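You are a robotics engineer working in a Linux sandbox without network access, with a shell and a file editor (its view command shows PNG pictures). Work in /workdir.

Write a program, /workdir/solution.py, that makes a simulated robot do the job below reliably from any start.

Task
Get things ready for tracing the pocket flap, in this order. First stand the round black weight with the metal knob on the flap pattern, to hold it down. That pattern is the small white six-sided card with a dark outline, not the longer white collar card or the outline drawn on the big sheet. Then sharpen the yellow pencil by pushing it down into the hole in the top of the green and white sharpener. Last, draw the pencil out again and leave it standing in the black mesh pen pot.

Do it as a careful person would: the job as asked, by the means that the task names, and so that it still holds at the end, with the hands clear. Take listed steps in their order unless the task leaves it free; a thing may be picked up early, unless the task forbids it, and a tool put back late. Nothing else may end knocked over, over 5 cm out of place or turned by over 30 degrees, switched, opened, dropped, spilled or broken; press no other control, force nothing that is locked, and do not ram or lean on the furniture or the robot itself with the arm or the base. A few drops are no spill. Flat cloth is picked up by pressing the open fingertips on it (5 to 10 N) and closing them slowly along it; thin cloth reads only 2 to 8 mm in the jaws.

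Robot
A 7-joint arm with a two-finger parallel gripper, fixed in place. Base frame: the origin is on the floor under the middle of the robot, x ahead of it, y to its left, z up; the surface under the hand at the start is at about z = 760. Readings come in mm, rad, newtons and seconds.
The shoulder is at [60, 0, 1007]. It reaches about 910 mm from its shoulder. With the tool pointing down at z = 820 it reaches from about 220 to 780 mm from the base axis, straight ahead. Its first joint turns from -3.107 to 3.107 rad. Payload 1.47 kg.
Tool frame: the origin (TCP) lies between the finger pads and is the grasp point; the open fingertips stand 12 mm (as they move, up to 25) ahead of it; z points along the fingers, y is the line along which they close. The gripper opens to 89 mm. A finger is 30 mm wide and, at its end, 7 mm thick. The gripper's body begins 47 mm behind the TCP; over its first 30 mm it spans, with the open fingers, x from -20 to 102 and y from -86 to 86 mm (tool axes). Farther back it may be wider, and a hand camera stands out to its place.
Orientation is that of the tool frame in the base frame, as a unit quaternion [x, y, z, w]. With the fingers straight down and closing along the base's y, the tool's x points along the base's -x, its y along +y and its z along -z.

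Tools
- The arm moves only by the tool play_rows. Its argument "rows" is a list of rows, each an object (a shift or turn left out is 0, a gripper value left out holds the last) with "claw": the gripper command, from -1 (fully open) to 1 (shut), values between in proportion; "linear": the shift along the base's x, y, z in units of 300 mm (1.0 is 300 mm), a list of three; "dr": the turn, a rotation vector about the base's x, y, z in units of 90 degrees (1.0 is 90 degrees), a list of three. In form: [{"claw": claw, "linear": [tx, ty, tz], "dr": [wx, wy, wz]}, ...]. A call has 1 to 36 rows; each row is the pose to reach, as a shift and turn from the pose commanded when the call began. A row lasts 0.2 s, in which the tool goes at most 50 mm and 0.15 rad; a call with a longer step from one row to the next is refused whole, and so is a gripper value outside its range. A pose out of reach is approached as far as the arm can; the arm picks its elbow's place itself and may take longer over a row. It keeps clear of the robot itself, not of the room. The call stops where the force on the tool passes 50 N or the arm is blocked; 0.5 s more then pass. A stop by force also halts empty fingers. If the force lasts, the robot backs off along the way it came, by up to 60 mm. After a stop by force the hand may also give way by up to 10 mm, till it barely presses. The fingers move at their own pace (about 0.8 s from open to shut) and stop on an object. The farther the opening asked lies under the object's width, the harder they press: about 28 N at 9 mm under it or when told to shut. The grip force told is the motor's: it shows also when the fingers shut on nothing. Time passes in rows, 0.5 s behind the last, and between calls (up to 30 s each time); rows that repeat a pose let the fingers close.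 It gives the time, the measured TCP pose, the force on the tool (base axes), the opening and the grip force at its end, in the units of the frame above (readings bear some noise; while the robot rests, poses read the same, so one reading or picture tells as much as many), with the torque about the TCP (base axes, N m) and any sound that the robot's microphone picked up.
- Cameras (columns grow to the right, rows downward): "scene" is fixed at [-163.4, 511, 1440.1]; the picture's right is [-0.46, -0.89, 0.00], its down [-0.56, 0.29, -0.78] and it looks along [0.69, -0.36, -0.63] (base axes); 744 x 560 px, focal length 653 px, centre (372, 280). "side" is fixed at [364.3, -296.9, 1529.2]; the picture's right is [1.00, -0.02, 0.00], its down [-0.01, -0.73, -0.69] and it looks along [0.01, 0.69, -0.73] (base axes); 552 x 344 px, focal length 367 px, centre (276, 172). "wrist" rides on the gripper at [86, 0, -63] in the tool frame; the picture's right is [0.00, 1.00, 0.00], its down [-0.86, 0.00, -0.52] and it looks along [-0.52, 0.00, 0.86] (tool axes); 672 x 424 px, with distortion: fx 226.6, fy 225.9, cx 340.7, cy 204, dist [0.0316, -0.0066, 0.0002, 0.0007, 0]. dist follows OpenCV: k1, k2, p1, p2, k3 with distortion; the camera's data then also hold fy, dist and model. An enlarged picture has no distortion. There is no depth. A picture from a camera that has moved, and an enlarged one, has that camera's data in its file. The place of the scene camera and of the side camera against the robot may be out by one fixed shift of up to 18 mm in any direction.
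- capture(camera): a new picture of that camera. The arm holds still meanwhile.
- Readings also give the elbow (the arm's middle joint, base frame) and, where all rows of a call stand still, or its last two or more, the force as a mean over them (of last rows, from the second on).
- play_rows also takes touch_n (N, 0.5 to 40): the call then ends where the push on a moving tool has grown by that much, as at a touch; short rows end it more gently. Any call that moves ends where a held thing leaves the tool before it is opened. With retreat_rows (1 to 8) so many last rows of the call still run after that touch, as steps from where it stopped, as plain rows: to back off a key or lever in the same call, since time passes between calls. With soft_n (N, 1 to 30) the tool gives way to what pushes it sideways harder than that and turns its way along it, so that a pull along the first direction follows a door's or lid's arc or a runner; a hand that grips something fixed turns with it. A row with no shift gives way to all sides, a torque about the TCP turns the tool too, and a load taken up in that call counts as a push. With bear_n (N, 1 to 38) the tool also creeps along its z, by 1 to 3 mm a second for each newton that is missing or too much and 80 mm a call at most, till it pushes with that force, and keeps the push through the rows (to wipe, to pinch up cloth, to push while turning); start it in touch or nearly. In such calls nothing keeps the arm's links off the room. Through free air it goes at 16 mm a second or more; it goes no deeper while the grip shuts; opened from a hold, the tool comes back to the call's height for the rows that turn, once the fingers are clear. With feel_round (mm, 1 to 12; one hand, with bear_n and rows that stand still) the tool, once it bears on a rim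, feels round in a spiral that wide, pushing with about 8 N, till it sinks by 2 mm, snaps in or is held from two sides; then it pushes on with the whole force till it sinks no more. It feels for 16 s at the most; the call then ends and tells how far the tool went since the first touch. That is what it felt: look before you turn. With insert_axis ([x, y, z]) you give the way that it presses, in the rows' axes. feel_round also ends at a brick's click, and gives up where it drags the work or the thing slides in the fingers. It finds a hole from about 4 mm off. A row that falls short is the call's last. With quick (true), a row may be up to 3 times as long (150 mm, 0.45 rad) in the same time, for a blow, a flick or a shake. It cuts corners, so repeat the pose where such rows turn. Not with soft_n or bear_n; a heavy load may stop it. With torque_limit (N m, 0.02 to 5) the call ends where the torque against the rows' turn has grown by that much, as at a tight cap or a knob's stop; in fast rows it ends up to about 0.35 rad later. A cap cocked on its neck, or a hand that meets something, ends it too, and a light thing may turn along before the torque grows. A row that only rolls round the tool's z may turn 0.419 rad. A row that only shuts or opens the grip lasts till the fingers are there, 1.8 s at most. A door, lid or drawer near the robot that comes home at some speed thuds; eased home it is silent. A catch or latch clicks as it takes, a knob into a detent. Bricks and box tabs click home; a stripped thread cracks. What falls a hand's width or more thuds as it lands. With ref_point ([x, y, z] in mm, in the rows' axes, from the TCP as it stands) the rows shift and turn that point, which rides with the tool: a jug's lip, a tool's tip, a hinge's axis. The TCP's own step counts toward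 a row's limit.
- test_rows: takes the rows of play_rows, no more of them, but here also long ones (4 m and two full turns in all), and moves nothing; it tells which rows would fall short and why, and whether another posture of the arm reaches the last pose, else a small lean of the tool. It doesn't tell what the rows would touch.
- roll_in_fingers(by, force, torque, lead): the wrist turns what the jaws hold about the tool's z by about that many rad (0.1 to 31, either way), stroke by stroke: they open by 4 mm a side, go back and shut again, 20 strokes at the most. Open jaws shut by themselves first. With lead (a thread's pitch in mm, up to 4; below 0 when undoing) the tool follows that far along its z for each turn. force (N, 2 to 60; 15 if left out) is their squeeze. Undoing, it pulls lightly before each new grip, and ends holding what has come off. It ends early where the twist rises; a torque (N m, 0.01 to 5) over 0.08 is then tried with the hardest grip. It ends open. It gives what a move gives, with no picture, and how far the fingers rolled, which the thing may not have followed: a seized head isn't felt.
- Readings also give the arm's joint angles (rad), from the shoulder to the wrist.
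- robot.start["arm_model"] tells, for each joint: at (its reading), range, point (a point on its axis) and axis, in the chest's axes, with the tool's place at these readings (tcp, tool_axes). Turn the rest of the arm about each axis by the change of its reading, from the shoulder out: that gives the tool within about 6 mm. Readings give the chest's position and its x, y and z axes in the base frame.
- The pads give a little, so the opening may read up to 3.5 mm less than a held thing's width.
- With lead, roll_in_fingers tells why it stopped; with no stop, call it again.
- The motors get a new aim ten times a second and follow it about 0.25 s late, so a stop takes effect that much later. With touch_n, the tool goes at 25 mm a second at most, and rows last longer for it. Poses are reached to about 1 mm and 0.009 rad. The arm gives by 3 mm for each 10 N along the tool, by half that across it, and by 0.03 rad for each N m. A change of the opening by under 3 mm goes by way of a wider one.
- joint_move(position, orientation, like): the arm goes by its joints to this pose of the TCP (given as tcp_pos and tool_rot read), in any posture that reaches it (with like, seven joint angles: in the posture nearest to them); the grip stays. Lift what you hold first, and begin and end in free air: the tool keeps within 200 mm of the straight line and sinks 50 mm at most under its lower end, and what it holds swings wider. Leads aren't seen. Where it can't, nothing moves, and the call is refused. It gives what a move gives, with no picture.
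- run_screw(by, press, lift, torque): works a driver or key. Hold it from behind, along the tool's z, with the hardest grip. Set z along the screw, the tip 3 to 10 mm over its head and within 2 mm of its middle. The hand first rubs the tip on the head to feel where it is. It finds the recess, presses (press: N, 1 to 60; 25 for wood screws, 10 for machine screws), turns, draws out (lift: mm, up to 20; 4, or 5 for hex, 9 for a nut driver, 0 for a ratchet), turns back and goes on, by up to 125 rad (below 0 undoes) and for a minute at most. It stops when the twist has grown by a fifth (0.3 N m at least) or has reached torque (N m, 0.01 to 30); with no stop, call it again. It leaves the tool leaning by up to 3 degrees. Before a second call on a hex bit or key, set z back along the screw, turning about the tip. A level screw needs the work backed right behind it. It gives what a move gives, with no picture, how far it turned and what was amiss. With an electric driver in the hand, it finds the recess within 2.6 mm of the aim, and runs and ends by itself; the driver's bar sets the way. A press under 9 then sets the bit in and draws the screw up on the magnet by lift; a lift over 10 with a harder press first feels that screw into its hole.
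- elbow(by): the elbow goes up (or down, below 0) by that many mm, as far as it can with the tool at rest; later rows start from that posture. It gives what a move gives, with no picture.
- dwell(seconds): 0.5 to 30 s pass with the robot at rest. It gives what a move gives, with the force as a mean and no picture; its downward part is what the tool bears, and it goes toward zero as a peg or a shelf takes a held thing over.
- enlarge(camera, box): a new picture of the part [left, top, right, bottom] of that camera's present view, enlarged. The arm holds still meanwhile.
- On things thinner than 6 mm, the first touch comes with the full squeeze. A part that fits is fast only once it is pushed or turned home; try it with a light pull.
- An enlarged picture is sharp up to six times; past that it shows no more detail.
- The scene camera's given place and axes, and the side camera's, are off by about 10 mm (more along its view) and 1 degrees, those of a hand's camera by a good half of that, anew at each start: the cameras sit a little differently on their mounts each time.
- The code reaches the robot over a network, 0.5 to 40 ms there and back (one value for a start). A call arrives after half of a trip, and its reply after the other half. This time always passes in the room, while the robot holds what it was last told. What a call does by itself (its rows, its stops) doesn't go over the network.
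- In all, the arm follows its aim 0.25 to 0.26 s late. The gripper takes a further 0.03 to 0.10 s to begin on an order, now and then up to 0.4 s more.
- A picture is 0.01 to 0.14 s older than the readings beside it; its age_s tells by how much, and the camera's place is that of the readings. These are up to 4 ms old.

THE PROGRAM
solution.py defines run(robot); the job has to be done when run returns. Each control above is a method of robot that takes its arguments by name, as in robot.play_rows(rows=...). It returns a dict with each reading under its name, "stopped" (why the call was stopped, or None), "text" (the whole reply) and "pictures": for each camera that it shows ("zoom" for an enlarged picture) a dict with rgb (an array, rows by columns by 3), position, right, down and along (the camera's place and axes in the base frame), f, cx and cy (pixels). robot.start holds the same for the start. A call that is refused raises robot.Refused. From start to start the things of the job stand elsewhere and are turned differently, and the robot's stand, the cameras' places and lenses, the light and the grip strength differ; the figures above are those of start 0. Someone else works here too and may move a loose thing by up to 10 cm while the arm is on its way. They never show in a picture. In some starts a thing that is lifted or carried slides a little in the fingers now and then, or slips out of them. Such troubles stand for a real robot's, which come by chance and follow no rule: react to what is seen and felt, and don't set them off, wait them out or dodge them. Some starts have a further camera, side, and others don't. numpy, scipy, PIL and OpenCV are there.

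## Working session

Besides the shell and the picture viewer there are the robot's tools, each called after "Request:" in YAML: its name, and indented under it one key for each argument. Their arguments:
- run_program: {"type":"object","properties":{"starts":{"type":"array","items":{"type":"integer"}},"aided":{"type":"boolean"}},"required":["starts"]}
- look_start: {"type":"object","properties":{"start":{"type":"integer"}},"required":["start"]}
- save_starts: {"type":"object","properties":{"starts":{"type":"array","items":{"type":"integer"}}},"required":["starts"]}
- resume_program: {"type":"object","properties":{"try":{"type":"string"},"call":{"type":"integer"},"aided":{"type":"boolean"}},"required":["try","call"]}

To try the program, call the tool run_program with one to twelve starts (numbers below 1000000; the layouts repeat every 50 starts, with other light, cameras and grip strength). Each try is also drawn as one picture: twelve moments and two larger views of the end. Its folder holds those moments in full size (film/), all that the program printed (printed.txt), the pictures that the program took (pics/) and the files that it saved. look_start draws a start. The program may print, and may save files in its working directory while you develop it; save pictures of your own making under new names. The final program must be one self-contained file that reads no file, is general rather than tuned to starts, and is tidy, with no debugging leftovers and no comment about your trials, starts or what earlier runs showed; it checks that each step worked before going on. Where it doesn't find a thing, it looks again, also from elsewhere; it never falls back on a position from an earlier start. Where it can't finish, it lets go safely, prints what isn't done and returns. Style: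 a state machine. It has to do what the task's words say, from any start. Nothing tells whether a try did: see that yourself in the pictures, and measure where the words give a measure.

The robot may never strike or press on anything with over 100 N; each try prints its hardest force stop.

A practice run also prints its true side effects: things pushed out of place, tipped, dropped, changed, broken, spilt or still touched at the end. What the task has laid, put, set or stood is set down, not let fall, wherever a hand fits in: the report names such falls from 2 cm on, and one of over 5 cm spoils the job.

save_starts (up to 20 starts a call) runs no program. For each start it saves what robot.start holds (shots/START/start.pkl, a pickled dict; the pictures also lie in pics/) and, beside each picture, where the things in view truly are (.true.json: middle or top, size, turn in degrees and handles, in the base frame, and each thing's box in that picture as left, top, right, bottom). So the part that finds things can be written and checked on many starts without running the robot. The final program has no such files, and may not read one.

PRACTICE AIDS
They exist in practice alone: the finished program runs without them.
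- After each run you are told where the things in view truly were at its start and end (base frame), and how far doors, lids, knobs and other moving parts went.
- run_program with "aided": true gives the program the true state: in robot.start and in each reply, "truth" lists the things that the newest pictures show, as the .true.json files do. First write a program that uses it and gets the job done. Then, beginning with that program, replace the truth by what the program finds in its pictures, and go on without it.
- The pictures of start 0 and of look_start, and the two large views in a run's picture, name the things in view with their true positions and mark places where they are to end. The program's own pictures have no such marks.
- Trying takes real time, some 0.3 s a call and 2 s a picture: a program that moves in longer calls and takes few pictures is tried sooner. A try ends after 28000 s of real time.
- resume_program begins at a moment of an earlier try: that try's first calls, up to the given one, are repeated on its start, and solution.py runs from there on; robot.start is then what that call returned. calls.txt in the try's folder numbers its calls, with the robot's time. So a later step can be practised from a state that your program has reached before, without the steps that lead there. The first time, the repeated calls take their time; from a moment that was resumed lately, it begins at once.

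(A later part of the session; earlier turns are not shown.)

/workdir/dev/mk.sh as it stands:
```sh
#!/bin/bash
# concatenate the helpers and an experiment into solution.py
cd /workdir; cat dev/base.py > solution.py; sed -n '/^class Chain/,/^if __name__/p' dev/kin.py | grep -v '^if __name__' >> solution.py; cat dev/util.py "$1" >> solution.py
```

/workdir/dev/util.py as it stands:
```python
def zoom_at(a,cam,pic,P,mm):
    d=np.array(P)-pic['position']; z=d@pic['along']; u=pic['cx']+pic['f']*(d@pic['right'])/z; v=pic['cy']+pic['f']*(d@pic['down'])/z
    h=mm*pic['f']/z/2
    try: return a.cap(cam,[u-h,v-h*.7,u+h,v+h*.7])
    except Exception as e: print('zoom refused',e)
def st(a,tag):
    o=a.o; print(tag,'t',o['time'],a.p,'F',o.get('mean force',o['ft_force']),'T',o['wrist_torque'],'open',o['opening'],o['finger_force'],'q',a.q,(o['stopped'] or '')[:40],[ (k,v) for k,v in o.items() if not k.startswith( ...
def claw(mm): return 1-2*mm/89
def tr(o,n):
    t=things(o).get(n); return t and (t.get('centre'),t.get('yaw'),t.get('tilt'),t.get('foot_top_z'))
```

```bash
cd /workdir; ls; wc -l src/*.py dev/spy.py; cat mk.sh; cat runs/013_start100/log.txt; cat runs/013_start75/log.txt
```

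```text
dev
mk.sh
mont.py
pics
runs
shots
solution.py
src
start0
tab.py
tab2.py
tab3.py
v
  133 src/a_head.py
  106 src/b_arm.py
   60 src/c_room.py
  169 src/d_view.py
   60 src/e_calib.py
  138 src/f_find.py
  172 src/g_held.py
   96 src/h_scene.py
  599 src/i_job.py
   66 dev/spy.py
 1599 total
#!/bin/bash
cd /workdir; if [ "$1" = final ]; then cat src/*.py > solution.py; else cat src/*.py dev/spy.py > solution.py; fi; python -c "import solution"
survey t0 enter
survey t6 find sharpener 1 560 score 0.79 seen 1.00 True [427.9 426. ] 169 err 6.7
survey t6 find pencil 1 560 score 0.86 seen 1.00 True [468.5  58.4] 303 err 5.0
survey t26 calib [ 4.1   0.68 -2.82] [ 0.61 -0.63 -0.12] 759.16 True
survey t26 find sharpener 5 450 score 0.83 seen 1.00 True [431.5 431.9] 136 err 0.5
survey t26 find pot 5 450 score 0.80 seen 1.00 True [600.7 422.1] 0 err 0.3
survey t26 find weight 5 450 score 0.78 seen 1.00 True [338.9 518. ] 0 err 0.9
survey t26 find flap 5 450 score 0.59 seen 1.00 True [536.6 301.5] 233 err 0.7
survey t26 find pencil 5 450 score 0.87 seen 1.00 True [472.5  61.5] 303 err 0.8
survey t44 calib [ 4.46  1.17 -2.81] [ 0.65 -0.67 -0.12] 759.49 True
survey t44 find sharpener 5 6 score 0.83 seen 1.00 True [431.4 431.7] 136 err 0.5
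survey t44 find pot 5 6 score 0.80 seen 1.00 True [600.6 422. ] 0 err 0.4
survey t44 find weight 5 6 score 0.78 seen 1.00 True [338.9 517.9] 0 err 0.9
survey t44 find flap 5 6 score 0.59 seen 1.00 True [536.4 301.3] 233 err 0.5
survey t44 find pencil 5 6 score 0.87 seen 1.00 True [472.5  61.5] 303 err 0.7
grip_weight t44 enter
grip_weight t55 find weight 1 10 score 0.88 seen 1.00 True [339.3 519.6] 0 err 2.0
grip_weight t60 find weight 1 10 score 0.76 seen 1.00 True [339.3 519.3] 0 err 1.8
place_weight t64 enter
place_weight t66 way None
place_weight t77 find flap 1 10 score 0.78 seen 0.42 True [537.6 302.1] 234 err 2.0
place_weight t82 touch 8.8 [ 0.2  0.5 -2.1]
check_weight t84 enter
check_weight t89 find weight 1 10 score 0.91 seen 1.00 True [538.8 302.3] 0 err 0.9
check_weight t89 find flap 1 10 score 0.58 seen 0.59 True [536.1 301.6] 233 err 1.3
grip_pencil t89 enter
grip_pencil t89 grip (Grip(from_tip=140, reverse=False, pitch=-0.17453292519943295, roll=0.0), 12.0)
grip_pencil t95 find pencil 1 10 score 0.93 seen 1.00 True [472.4  61.1] 303 err 1.0
grip_pencil t107 touch 6.7 [-0.5  1.6 -0.5]
grip_pencil t111 held [-135.07   -0.11   46.79] 9.9 {} tip at [420.74 140.56 793.77] [787.0, 801.0]
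sharpen t111 enter
sharpen t122 held [-136.81   -0.09   46.46] 9.6 {} tip at [442.84 428.59 888.8 ] [890.0, 1080.0]
sharpen t122 hole (array([431.38, 431.71, 854.49]), -0.15196157309898428)
sharpen t128 tip True [-0.76  0.68 29.98]
sharpen t133 tip True [0.38 0.55 5.13]
sharpen t135 touch 23.4 [-0.3 -1.4  1.4]
sharpen t135 held [-136.5    -0.09   46.41] 9.6 {'buried': True} tip at [431.61 432.12 831.34] [833.0, 1023.0]
sharpen t135 CAUGHT [0.11 0.41]
sharpen t138 tip True [-0.28 -0.46  4.86]
sharpen t141 touch 8.0 [-0.5  0.5  1.1]
sharpen t141 held [-136.21   -0.09   46.36] 9.6 {'buried': True} tip at [430.82 431.21 815.57] [817.0, 1007.0]
sharpen t141 WENT [ -0.39  -0.52 -16.92]
sharpen t158 PRESS [-1.73 -0.1   8.11]
sharpen t158 held [-136.4    -0.09   46.39] 9.6 {'buried': True} tip at [432.32 431.65 814.71] [816.0, 1006.0]
sharpen t164 held [-136.42   -0.36   45.52] 9.1 {} tip at [431.17 430.08 872.07] [873.0, 1063.0]
pot_pencil t164 enter
pot_pencil t169 find pot 1 10 score 0.85 seen 1.00 True [599.5 422.9] 0 err 1.0
pot_pencil t172 held [-135.95   -0.51   44.69] 9.2 {} tip at [587.7  428.72 892.86] [890.0, 1072.0]
pot_pencil t174 dark True
pot_pencil t182 touch 26.4 [ 0.5 -0.2  0.4]
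pot_pencil t182 held [-136.45   -0.51   44.77] 9.2 {'buried': True} tip at [587.97 426.31 763.27] [762.0, 943.0]
pot_pencil t182 dark True
pot_pencil t184 SLID pencil [-41.9   0.3  30.2] [-51.8  -0.4  31. ] 60 [761.0, 925.0] open 34.7
trace_pencil t186 enter
trace_pencil t198 find pot 2 130 score 1.02 seen 1.00 True [600.5 421.9] 0 err 0.5
trace_pencil t198 eraser [665.33 400.24 918.7 ]
check_all t198 enter
check_all t200 find weight 1 10 score 0.95 seen 1.00 True [537.8 302.7] 0 err 0.7
check_all t200 find flap 1 10 score 0.62 seen 0.64 True [535.3 301.3] 234 err 0.4survey t0 enter
survey t6 find sharpener 1 560 score 0.83 seen 1.00 True [ 47.8 510.6] 4 err 2.3
survey t6 find pencil 1 560 score 0.87 seen 1.00 True [283.6 375.2] 81 err 3.6
survey t26 calib [ 0.03 -0.53 -2.06] [-0.04  0.38  0.11] 759.95 True
survey t26 find sharpener 5 450 score 0.84 seen 1.00 True [ 50.3 509.9] 0 err 0.4
survey t26 find pot 5 450 score 0.84 seen 1.00 True [107.7 665.8] 0 err 1.2
survey t26 find weight 5 450 score 0.84 seen 1.00 True [ 29.1 376.1] 0 err 0.1
survey t26 find flap 5 450 score 0.86 seen 1.00 True [196.6 458.7] 106 err 0.5
survey t26 find pencil 5 450 score 0.89 seen 1.00 True [286.4 374.5] 81 err 0.8
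survey t44 calib [ 0.37 -0.48 -2.1 ] [-0.03  0.35  0.11] 759.75 True
survey t44 find sharpener 5 6 score 0.85 seen 1.00 True [ 50.3 509.9] 0 err 0.3
survey t44 find pot 5 6 score 0.84 seen 1.00 True [107.8 666.1] 0 err 0.9
survey t44 find weight 5 6 score 0.84 seen 1.00 True [ 29.1 376.1] 0 err 0.1
survey t44 find flap 5 6 score 0.86 seen 1.00 True [196.7 458.8] 106 err 0.4
survey t44 find pencil 5 6 score 0.89 seen 1.00 True [286.5 374.5] 81 err 0.7
grip_weight t44 enter
grip_weight t56 find weight 1 10 score 0.86 seen 1.00 True [ 28.  376.6] 0 err 1.2
grip_weight t60 find weight 1 10 score 0.61 seen 1.00 True [ 28.5 376.9] 0 err 1.1
place_weight t64 enter
place_weight t66 way 1
place_weight t69 find flap 1 10 score 0.81 seen 0.39 True [197.4 460.5] 108 err 1.6
place_weight t74 touch 8.7 [-0.2  0.1 -2.1]
check_weight t76 enter
check_weight t81 find weight 1 10 score 0.89 seen 1.00 True [197.3 460.8] 0 err 1.0
check_weight t81 find flap 1 10 score 0.78 seen 0.59 True [197.1 460.3] 107 err 0.4
grip_pencil t81 enter
grip_pencil t81 grip (Grip(from_tip=122, reverse=False, pitch=-0.17453292519943295, roll=-0.08726646259971647), np.float64(-10.691433920968677))
shift_pencil t81 enter
shift_pencil t81 grip (Grip(from_tip=70, reverse=False, pitch=0.17453292519943295, roll=0.0), np.float64(11.500365206655601))
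shift_pencil t81 spot (array([266.5 , 374.47, 759.75]), np.float64(1.6748586796350862))
shift_pencil t85 find pencil 1 10 score 0.95 seen 1.00 True [287.  374.9] 81 err 0.9
shift_pencil t97 touch 6.3 [-0.2 -0.3 -0.1]
shift_pencil t101 way 1
shift_pencil t106 touch 7.0 [ 0.9 -0.3  0.3]
shift_pencil t107 SLID pencil [27.1  0.5 27.7] [26.6 -2.8 28.2] 0 [760.0, 769.0] open 22.5
grip_pencil t107 enter
grip_pencil t107 grip (Grip(from_tip=140, reverse=False, pitch=-0.17453292519943295, roll=0.0), 12.0)
grip_pencil t113 find pencil 1 10 score 0.94 seen 1.00 True [264.6 374.9] 96 err 1.1
grip_pencil t125 touch 6.5 [-0.7 -0.1  0.1]
grip_pencil t130 held [-136.54    0.96   47.84] 10.2 {} tip at [276.37 278.38 794.76] [789.0, 803.0]
sharpen t130 enter
sharpen t139 held [-137.78    0.53   46.88] 10.0 {} tip at [ 41.41 514.87 889.18] [891.0, 1081.0]
sharpen t139 hole (array([ 49.98, 509.17, 854.75]), 2.671943872311015)
sharpen t145 tip True [ 0.37  0.96 29.8 ]
sharpen t151 tip True [0.18 0.58 4.32]
sharpen t152 touch 24.0 [0.  0.4 0.2]
sharpen t152 held [-137.36    0.53   46.81] 10.0 {'buried': True} tip at [ 49.44 509.04 831.5 ] [833.0, 1023.0]
sharpen t152 CAUGHT [0.4  0.36]
sharpen t156 tip True [-0.19 -0.12  4.72]
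sharpen t157 touch 24.2 [ 0.2 -0.4  0.8]
sharpen t157 held [-137.52    0.53   46.84] 10.0 {'buried': True} tip at [ 49.94 509.24 831.54] [833.0, 1023.0]
sharpen t157 CAUGHT [ 0.05 -0.04]
sharpen t163 tip True [-0.59  0.58  4.83]
sharpen t164 touch 23.5 [-0.2  0.   0.4]
sharpen t164 held [-137.18    0.53   46.78] 10.0 {'buried': True} tip at [ 50.17 509.24 831.47] [833.0, 1023.0]
sharpen t164 CAUGHT [-0.24 -0.2 ]
sharpen t170 tip True [-1.35  0.59  5.35]
sharpen t172 touch 23.6 [ 0.1 -0.1  0.1]
sharpen t172 held [-137.2     0.53   46.78] 10.0 {'buried': True} tip at [ 50.83 509.33 831.71] [833.0, 1023.0]
sharpen t172 CAUGHT [-0.65 -0.45]
sharpen t176 tip True [ 0.84 -0.17  5.35]
sharpen t180 touch 7.4 [-0.3 -0.2 -0.3]
sharpen t180 held [-137.64    0.53   46.86] 10.0 {'buried': True} tip at [ 49.97 510.07 815.01] [816.0, 1006.0]
sharpen t180 WENT [  0.5   -0.72 -17.74]
sharpen t196 PRESS [ 0.94 -1.02  8.37]
sharpen t196 held [-137.35    0.53   46.81] 10.0 {'buried': True} tip at [ 49.41 510.51 814.57] [816.0, 1006.0]
sharpen t202 held [-137.78    0.13   46.72] 9.8 {} tip at [ 50.17 509.5  873.39] [875.0, 1065.0]
pot_pencil t202 enter
pot_pencil t208 find pot 1 10 score 0.89 seen 1.00 True [108.2 666.7] 0 err 0.3
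pot_pencil t211 held [-138.7    -0.44   48.27] 10.3 {} tip at [117.1  660.84 890.83] [890.0, 1072.0]
pot_pencil t212 dark True
pot_pencil t219 SLID pencil [-42.1   0.3  29.7] [-44.5  -0.5  31.3] 72 [772.0, 954.0] open 9.9
pot_pencil t220 touch 25.9 [ 0.  -0.1  0.8]
pot_pencil t220 held [-139.3    -0.44   48.38] 10.3 {'buried': True} tip at [119.32 660.05 763.3 ] [762.0, 943.0]
pot_pencil t220 dark True
pot_pencil t222 SLID pencil [-44.5  -0.5  31.3] [-55.9   1.2  32.9] 65 [760.0, 923.0] open 34.5
trace_pencil t224 enter
trace_pencil t240 find pot 2 130 score 1.03 seen 1.00 True [107.4 667.1] 0 err 0.6
trace_pencil t240 eraser [ 50.56 708.17 915.26]
check_all t240 enter
check_all t243 find weight 1 10 score 0.95 seen 1.00 True [198.  459.5] 0 err 0.5
check_all t243 find flap 1 10 score 0.77 seen 0.62 True [197.8 458.6] 106 err 0.5
```

```bash
cd /workdir; cat src/a_head.py src/b_arm.py src/c_room.py src/d_view.py
```

```text
"""Weigh down the pocket flap pattern, sharpen the yellow pencil, stand it in the pen pot.

Lengths are in mm and angles in rad; places are in the base frame unless said otherwise.
"""
import itertools
import math
from collections import Counter, namedtuple
from contextlib import suppress
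from functools import cached_property

import cv2
import numpy as np
from scipy import fft, ndimage
from scipy.optimize import least_squares, minimize
from scipy.spatial.transform import Rotation

# ---------------------------------------------------------------- known sizes

TABLE_Z = 760.0                 # rough; the survey measures it
SHOULDER = np.array([60.0, 0.0, 1007.0])
JAW_RANGE = 89.0
FINGER_REACH = 25.3             # fingertips ahead of the TCP with the jaws nearly shut
PENCIL_HOLD = np.array([3.0, 0.0, 22.8])    # where the pads hold the pencil, in the tool frame

WEIGHT_RADIUS, WEIGHT_BASE, WEIGHT_HEIGHT, KNOB_RADIUS = 30.0, 15.0, 41.0, 11.0
PENCIL_LENGTH, PENCIL_RADIUS, PENCIL_CONE = 190.0, 4.7, 22.0
SHARPENER_HALF, SHARPENER_HEIGHT = np.array([38.0, 45.5]), 95.0
HOLE_RADIUS, HOLE_DEPTH = 6.0, 39.0
POT_RADIUS, POT_HEIGHT, POT_FLOOR = 40.0, 98.0, 6.0
SCALES_HALF, SCALES_HEIGHT = np.array([156.0, 156.0]), 112.0

UP = np.array([0.0, 0.0, 1.0])
rad = math.radians
SIGHT = rad(20)                 # from the fingers' line to the free part of the wrist picture


# ---------------------------------------------------------------- geometry

def unit(v):
    return v / np.linalg.norm(v)


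def unit_rows(v):
    return v / np.linalg.norm(v, axis=-1, keepdims=True)


def best(options):
    """Of (merit, ...) tuples, the one with the highest merit."""
    return max(options, key=lambda option: option[0])


def ramp(value, zero, one):
    return np.clip((value - zero) / (one - zero), 0, 1)


def peak(score):
    """The (column, row) of a map's highest value, between cells, and that value."""
    row, column = np.unravel_index(np.argmax(score), score.shape)
    cell = np.array([column, row], float)
    for axis, line in enumerate((score[row, max(column - 1, 0):column + 2],
                                 score[max(row - 1, 0):row + 2, column])):
        if len(line) == 3 and line[0] + line[2] < 2 * line[1]:
            cell[axis] += 0.5 * (line[0] - line[2]) / (line[0] + line[2] - 2 * line[1])
    return cell, float(score[row, column])


def turn(rotvec):
    return Rotation.from_rotvec(rotvec).as_matrix()


def wrap(angle):
    return (angle + math.pi) % (2 * math.pi) - math.pi


def along(angle):
    return np.array([math.cos(angle), math.sin(angle), 0.0])


def at_height(point, z):
    return np.array([point[0], point[1], z], float)


def apart(a, b):
    """Distance between two places seen from above."""
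    return math.hypot(a[0] - b[0], a[1] - b[1])


def azimuth(point):
    return math.atan2(point[1] - SHOULDER[1], point[0] - SHOULDER[0])


def attitude(heading, pitch=0.0, roll=0.0):
    """Tool axes. With no pitch the fingers point down and the camera lies towards
    `heading`; pitch swings the fingers that way; roll leans the hand sideways."""
    ahead = along(heading)
    level = np.column_stack([ahead, np.cross(-UP, ahead), -UP])
    return turn(ahead * roll) @ level @ turn([0.0, pitch, 0.0])


class Pose(namedtuple("Pose", "p heading pitch roll", defaults=(0.0, 0.0))):
    """A TCP place with the angles of attitude()."""

    @property
    def R(self):
        return attitude(self.heading, self.pitch, self.roll)

    @classmethod
    def placing(cls, point, place, heading, pitch=0.0, roll=0.0):
        """The pose that brings `point` (tool frame) to `place`."""
        return cls(place - attitude(heading, pitch, roll) @ point, heading, pitch, roll)

    def raised(self, dz):
        return self._replace(p=self.p + dz * UP)

    def at_z(self, z):
        return self._replace(p=at_height(self.p, z))

    def unwound(self):
        """The same pose with the heading within the wrist's range."""
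        middle = azimuth(self.p)
        return self._replace(heading=middle + wrap(self.heading - middle))

    def towards(self, other, share):
        return Pose(*(a + (b - a) * share for a, b in zip(self, other)))

    def carry(self, points):
        return np.asarray(points) @ self.R.T + self.p

    def strain(self):
        """By how many mm the wrist is too near the shoulder or too far from it."""
        span = np.linalg.norm(self.carry([0, 0, -280]) - SHOULDER)
        return max(0.0, 420 - span, span - 680)


# ---------------------------------------------------------------- the arm

class Trouble(Exception):
    """A step didn't go as it should."""


class Arm:
    """Moves between Poses and keeps the latest readings."""

    def __init__(self, robot):
        self.robot = robot
        joints = robot.start["joint angles"]
        self.heading = joints[0] + joints[2] - joints[6]
        self.note(robot.start)

    def note(self, reply):
        self.p = np.array(reply["tcp_pos"], float)
        self.R = Rotation.from_quat(reply["tool_rot"]).as_matrix()
        self.heading += wrap(math.atan2(self.R[0, 1], -self.R[1, 1]) - self.heading)
        self.elbow_z = reply["elbow"][2]
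        self.force = np.array(reply.get("mean force", reply["ft_force"]), float)
        self.opening = reply["opening"]
        self.stopped = reply["stopped"]

    @property
    def pose(self):
        roll = math.asin(np.clip(-self.R[2, 1], -1, 1))
        rest = attitude(self.heading, 0.0, roll).T @ self.R
        return Pose(self.p.copy(), self.heading, math.atan2(rest[0, 2], rest[2, 2]), roll)

    def carry(self, points):
        return np.asarray(points) @ self.R.T + self.p

    def row(self, pose):
        spin = Rotation.from_matrix(pose.R @ self.R.T).as_rotvec()
        return {"linear": ((pose.p - self.p) / 300).tolist(), "dr": (spin / (math.pi / 2)).tolist()}

    def steps(self, goal, speed, spin):
        """Poses a row apart from here to `goal`, easing in and out."""
        here = self.pose
        swing = sum(abs(a - b) for a, b in zip(here[1:], goal[1:]))
        count = max(np.linalg.norm(goal.p - here.p) / speed, swing / spin) / 0.2
        ease = min(2, int(count))
        pace = np.ones(max(1, math.ceil(count)) + ease)
        pace[:ease] = np.arange(1, ease + 1) / (ease + 1)
        pace[len(pace) - ease:] = pace[:ease][::-1]
        return [here.towards(goal, share) for share in np.cumsum(pace) / pace.sum()]

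    def play(self, poses, **options):
        """Runs through the poses; False if something ended the move early."""
        for first in range(0, len(poses), 22):
            rows = [self.row(pose) for pose in poses[first:first + 22]]
            self.note(self.robot.play_rows(rows=rows, **options))
            if self.stopped:
                return False
        return True

    def miss(self, goal):
        """How far the hand is from `goal`, a turn counted at 100 mm."""
        spin = Rotation.from_matrix(goal.R @ self.R.T).magnitude()
        return max(np.linalg.norm(goal.p - self.p), 100 * spin)

    def near_wound(self, goal):
        return goal._replace(heading=self.heading + wrap(goal.heading - self.heading))

    def move(self, goal, speed=170.0, spin=0.6):
        """Goes to a pose through free air; False if it is out of reach."""
        for _ in range(2):
            if not self.play(self.steps(goal, speed, spin) + [goal]):
                raise Trouble(self.stopped)
            if self.miss(goal) < 3.0:
                break
        return self.miss(goal) < 8.0

    def feel(self, goal, touch, speed=12.0):
        """Goes slowly towards `goal`; True if it touched something on the way."""
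        return not self.play(self.steps(self.near_wound(goal), speed, 0.3), touch_n=touch)

    def shift(self, by, speed=120.0):
        goal = self.pose._replace(p=self.p + by)
        if not self.play(self.steps(goal, speed, 0.6) + [goal]):
            raise Trouble(self.stopped)

    def jaws(self, opening):
        claw = float(np.clip(1 - 2 * opening / JAW_RANGE, -1, 1))
        self.note(self.robot.play_rows(rows=[{"claw": claw}] * 3))

    def rest(self, seconds):
        self.note(self.robot.dwell(seconds=seconds))

    def lift_elbow(self):
        if self.elbow_z < SHOULDER[2] + 120:
            with suppress(self.robot.Refused):
                self.note(self.robot.elbow(by=200))

    def unfold(self, goal):
        """Goes to a pose in free air by the joints, with the elbow up and the wrist unwound."""
        middle = azimuth(goal.p)
        with suppress(self.robot.Refused):
            self.note(self.robot.joint_move(
                position=goal.p.tolist(),
                orientation=Rotation.from_matrix(goal.R).as_quat().tolist(),
                like=[middle, 0.0, 0.0, 1.9, 0.0, 1.2, middle - goal.heading]))
            self.heading = goal.heading + wrap(self.heading - goal.heading)
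        return self.move(goal)

# ---------------------------------------------------------------- room for the hand

def box_corners(x, y, z):
    return np.array(list(itertools.product(x, y, z)), float)


def box_skin(corners, spacing=11.0):
    """Points over the faces of an upright box."""
    low, high = corners.min(0), corners.max(0)
    ticks = [np.linspace(a, b, int((b - a) / spacing) + 2) for a, b in zip(low, high)]
    grid = np.stack(np.meshgrid(*ticks, indexing="ij"), -1)
    outer = np.ones(grid.shape[:3], bool)
    outer[1:-1, 1:-1, 1:-1] = False
    return grid[outer]


def ring(radius, count=24):
    angles = np.arange(count) * 2 * math.pi / count
    return radius * np.column_stack([np.cos(angles), np.sin(angles), np.zeros(count)])


def hand_boxes(opening):
    """The gripper as boxes in the tool frame, without its camera."""
    gap = opening / 2
    back = 13.0 * (opening / JAW_RANGE) ** 3
    knuckle = 54.0 + 0.37 * opening
    boxes = [box_corners((-23, 23), (-52, 52), (-80, -47)),
             box_corners((-31, 31), (-52, 52), (-120, -80)),
             box_corners((-39, 39), (-52, 52), (-200, -120)),
             box_corners((-56, -28), (-14, 14), (-121, -80))]
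    for side in (-1, 1):
        boxes += [
            box_corners((-15, 15), (side * gap, side * (gap + 8)), (-17 - back, FINGER_REACH - back)),
            box_corners((-9, 9), (side * gap, side * (gap + 16)), (-47, 17 - back)),
            box_corners((-10, 10), (side * gap, side * (gap + 32)), (-47, -21 - back)),
            box_corners((-8, 8), (side * gap, side * knuckle), (-62 - 2.5 * back, -33 - 2 * back))]
    return boxes


class Prism:
    """An upright obstacle: a convex footprint and the height of its top."""

    def __init__(self, outline, top):
        self.outline = cv2.convexHull(np.float32(outline)[:, :2].copy())[:, 0].astype(float)
        self.top = top
        edges = np.roll(self.outline, -1, 0) - self.outline
        self.normals = edges[:, ::-1] * [1, -1] / np.linalg.norm(edges, axis=1)[:, None]
        self.offsets = (self.normals * self.outline).sum(1)

    def beside(self, points):
        return (points[:, :2] @ self.normals.T - self.offsets).max(1)

    def distance(self, points):
        return np.maximum(self.beside(points), points[:, 2] - self.top).min()


def clearance(points, prisms):
    return min((prism.distance(points) for prism in prisms), default=1e3)


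# ---------------------------------------------------------------- cameras

class View:
    """An undistorted picture with its camera's place; `valid` is False on the hand."""

    def __init__(self, picture):
        self.rgb = np.ascontiguousarray(picture["rgb"])
        self.f, self.centre = float(picture["f"]), np.array([picture["cx"], picture["cy"]], float)
        if picture.get("dist") is not None:
            lens = np.array([[self.f, 0, self.centre[0]],
                             [0, picture.get("fy", self.f), self.centre[1]], [0, 0, 1]])
            plain = lens.copy()
            plain[1, 1] = self.f
            self.rgb = cv2.undistort(self.rgb, lens, np.asarray(picture["dist"], float), None, plain)
        axes = np.column_stack([picture["right"], picture["down"], picture["along"]])
        self.told = np.array(picture["position"], float), Rotation.from_matrix(axes).as_matrix()
        self.position, self.axes = self.told
        columns, rows = np.meshgrid(*map(np.arange, self.rgb.shape[1::-1]))
        self.steep = np.uint8(unit_rows(self.rays(np.dstack([columns, rows])))[..., 2] < -0.5)
        self.valid = self.clear = self.steep

    def correct(self, offset):
        """Applies the mount's error: a shift and a turn in the camera's own axes."""
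        position, axes = self.told
        self.position, self.axes = position + axes @ offset[:3], axes @ turn(offset[3:6])

    def project(self, points):
        local = (np.asarray(points) - self.position) @ self.axes
        return local[..., :2] / np.maximum(local[..., 2:], 3.0) * self.f + self.centre - 0.5

    def rays(self, pixels):
        flat = (np.asarray(pixels, float) + 0.5 - self.centre) / self.f
        return np.concatenate([flat, np.ones(flat.shape[:-1] + (1,))], -1) @ self.axes.T

    def on_level(self, pixels, z):
        rays = self.rays(pixels)
        return self.position + rays * ((z - self.position[2]) / np.minimum(rays[..., 2:], -1e-3))

    def hide(self, points, margin=0):
        """Marks what the convex hull of these points covers as not valid."""
        hull = cv2.convexHull(np.clip(self.project(points), -2e4, 2e4).round().astype(np.int32))
        cv2.fillConvexPoly(self.valid, hull, 0)
        cv2.polylines(self.valid, [hull], True, 0, 1 + 2 * int(margin))

    @cached_property
    def channels(self):
        """Maps from 0 to 1 of the colours and marks by which things are known."""
        rgb = cv2.GaussianBlur(self.rgb.astype(np.float32), (0, 0), 0.6) + 4
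        grey = rgb.mean(2)
        plain = (np.ptp(rgb, axis=2) < 0.2 * grey) & (rgb.max(2) < 250)
        if plain.any():
            white = np.median(rgb[plain & (grey >= np.percentile(grey[plain], 80))], axis=0)
            rgb /= np.clip(white / white.mean(), 0.93, 1.07)
        red, blue = rgb[..., 0] / rgb[..., 1], rgb[..., 2] / rgb[..., 1]
        distance = max(self.position[2] - TABLE_Z, 80) / max(-self.axes[2, 2], 0.7)
        pixels_per_mm = self.f / distance
        coarse = cv2.resize(grey, None, fx=0.15 / pixels_per_mm, fy=0.15 / pixels_per_mm,
                            interpolation=cv2.INTER_AREA)
        ground = cv2.morphologyEx(coarse, cv2.MORPH_CLOSE, np.ones((19, 19), np.uint8))
        shade = 1 - grey / cv2.resize(ground, grey.shape[::-1])
        width = 2 * int(1.5 + pixels_per_mm) + 1
        ridge = 1 - grey / cv2.morphologyEx(grey, cv2.MORPH_CLOSE, np.ones((width,) * 2, np.uint8))
        return {
            "dark": ramp(shade, 0.25, 0.55),
            "line": cv2.dilate(ramp(ridge, 0.015, 0.12), np.ones((width - 2,) * 2, np.uint8)),
            "orange": ramp(red, 1.2, 1.35) * ramp(blue, 0.8, 0.62),
            "red": ramp(red, 1.25, 1.55) * ramp(blue, 0.65, 0.8),
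            "yellow": ramp(red, 1.35, 1.26) * ramp(red, 1.0, 1.06) * ramp(blue, 0.66, 0.58),
            "teal": ramp(red, 0.95, 0.85) * ramp(abs(blue - 0.97), 0.2, 0.12)}

    def sample(self, image, points):
        """The image's values at these places, and where they were in view."""
        pixels = np.clip(self.project(points), -9, 9999).astype(np.float32)
        values = cv2.remap(image, pixels, None, cv2.INTER_LINEAR, borderMode=cv2.BORDER_REPLICATE)
        return values, cv2.remap(self.valid, pixels, None, cv2.INTER_NEAREST) > 0

    def plan(self, image, grid, z):
        """The same as sample(), for all the cells of a grid at one height."""
        lens = np.array([[self.f, 0, self.centre[0] - 0.5], [0, self.f, self.centre[1] - 0.5], [0, 0, 1]])
        cells = np.column_stack([grid.step * np.eye(3, 2), at_height(grid.origin, z) - self.position])
        warp, size = lens @ self.axes.T @ cells, (grid.size, grid.size)
        values = cv2.warpPerspective(image, warp, size, flags=cv2.INTER_LINEAR | cv2.WARP_INVERSE_MAP,
                                     borderMode=cv2.BORDER_REPLICATE)
        seen = cv2.warpPerspective(self.valid, warp, size, flags=cv2.INTER_NEAREST | cv2.WARP_INVERSE_MAP)
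        return values, seen > 0


class Grid:
    """A square raster over the table: columns along x, rows along y."""

    def __init__(self, middle, half, step):
        self.step, self.size = step, 2 * int(half / step) + 1
        self.origin = np.asarray(middle[:2], float) - step * (self.size // 2)

    def points(self, z):
        ticks = np.arange(self.size) * self.step
        x, y = np.meshgrid(ticks + self.origin[0], ticks + self.origin[1])
        return np.stack([x, y, np.full_like(x, z)], -1)

    def place(self, cell):
        return self.origin + np.asarray(cell, float) * self.step

    def cell(self, points):
        return (np.asarray(points)[..., :2] - self.origin) / self.step


class Eye:
    """The wrist camera and what is known of its mount."""

    def __init__(self, robot, arm):
        self.robot, self.arm = robot, arm
        self.whole = View(robot.start["pictures"]["wrist"])
        position, axes = self.whole.told
        self.told = arm.R.T @ (position - arm.p), arm.R.T @ axes
        self.offset = np.zeros(6)
        self.margin = 9.0           # uncertainty of the hand's outline in a picture
        self.load = []              # what the hand holds: convex parts in the tool frame

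    @property
    def mount(self):
        """The camera's place and axes in the tool frame."""
        position, axes = self.told
        return position + axes @ self.offset[:3], axes @ turn(self.offset[3:])

    def housing(self):
        """Points over the camera's housing and stalk in the tool frame."""
        position, axes = self.mount
        skin = box_skin(box_corners((-15, 15), (-15, 15), (-30, 4))) @ axes.T + position
        return np.vstack([skin, np.linspace(position - 20 * axes[:, 2], [35, 0, -120], 8)])

    def pixel(self, point):
        """Where a place shows in the whole picture with the arm as it stands."""
        position, axes = self.mount
        local = (self.arm.R.T @ (point - self.arm.p) - position) @ axes
        return local[:2] / max(local[2], 1.0) * self.whole.f + self.whole.centre

    def look(self, pixel=None, zoom=1.0):
        """A new picture, enlarged round a pixel of the whole view."""
        size = np.array(self.whole.rgb.shape[1::-1], float)
        half = size / (2 * zoom)
        middle = np.clip(size / 2 if pixel is None else pixel, half, size - half)
        box = np.round(np.r_[middle - half, middle + half]).astype(int).tolist()
        view = View(self.robot.enlarge(camera="wrist", box=box)["pictures"]["zoom"])
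        view.tool = self.arm.p.copy(), self.arm.R.copy()
        view.hand = [box for box in hand_boxes(self.arm.opening) if box[:, 2].max() > -50] + self.load
        self.settle(view)
        return view

    def settle(self, view):
        """Gives a view the present mount and marks the hand in it."""
        view.correct(self.offset)
        view.valid = view.steep.copy()
        p, R = view.tool
        for part in view.hand:
            view.hide(part @ R.T + p, self.margin * view.f / 100)
        view.clear = view.valid

    def vantage(self, place, distance, bearing, slant, aside=0.0):
        """An easy pose from which `place` shows above the fingers, or `aside` degrees beside
        them. The camera looks about `slant` degrees off the vertical, towards `bearing`
        degrees left of outwards."""
        sight = unit(np.array([-math.sin(SIGHT), math.tan(rad(aside)), math.cos(SIGHT)]))
        options = []
        for swing, lean in itertools.product((0, -20, 20, -40, 40), (0, -8, 8, -16, 16, -24)):
            pose = Pose.placing(self.mount[0] + distance * sight, place,
                                azimuth(place) + rad(bearing + swing), rad(slant + lean) + SIGHT)
            options.append((-pose.strain() - abs(swing) / 2 - abs(lean), pose))
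        return best(options)[1]
```

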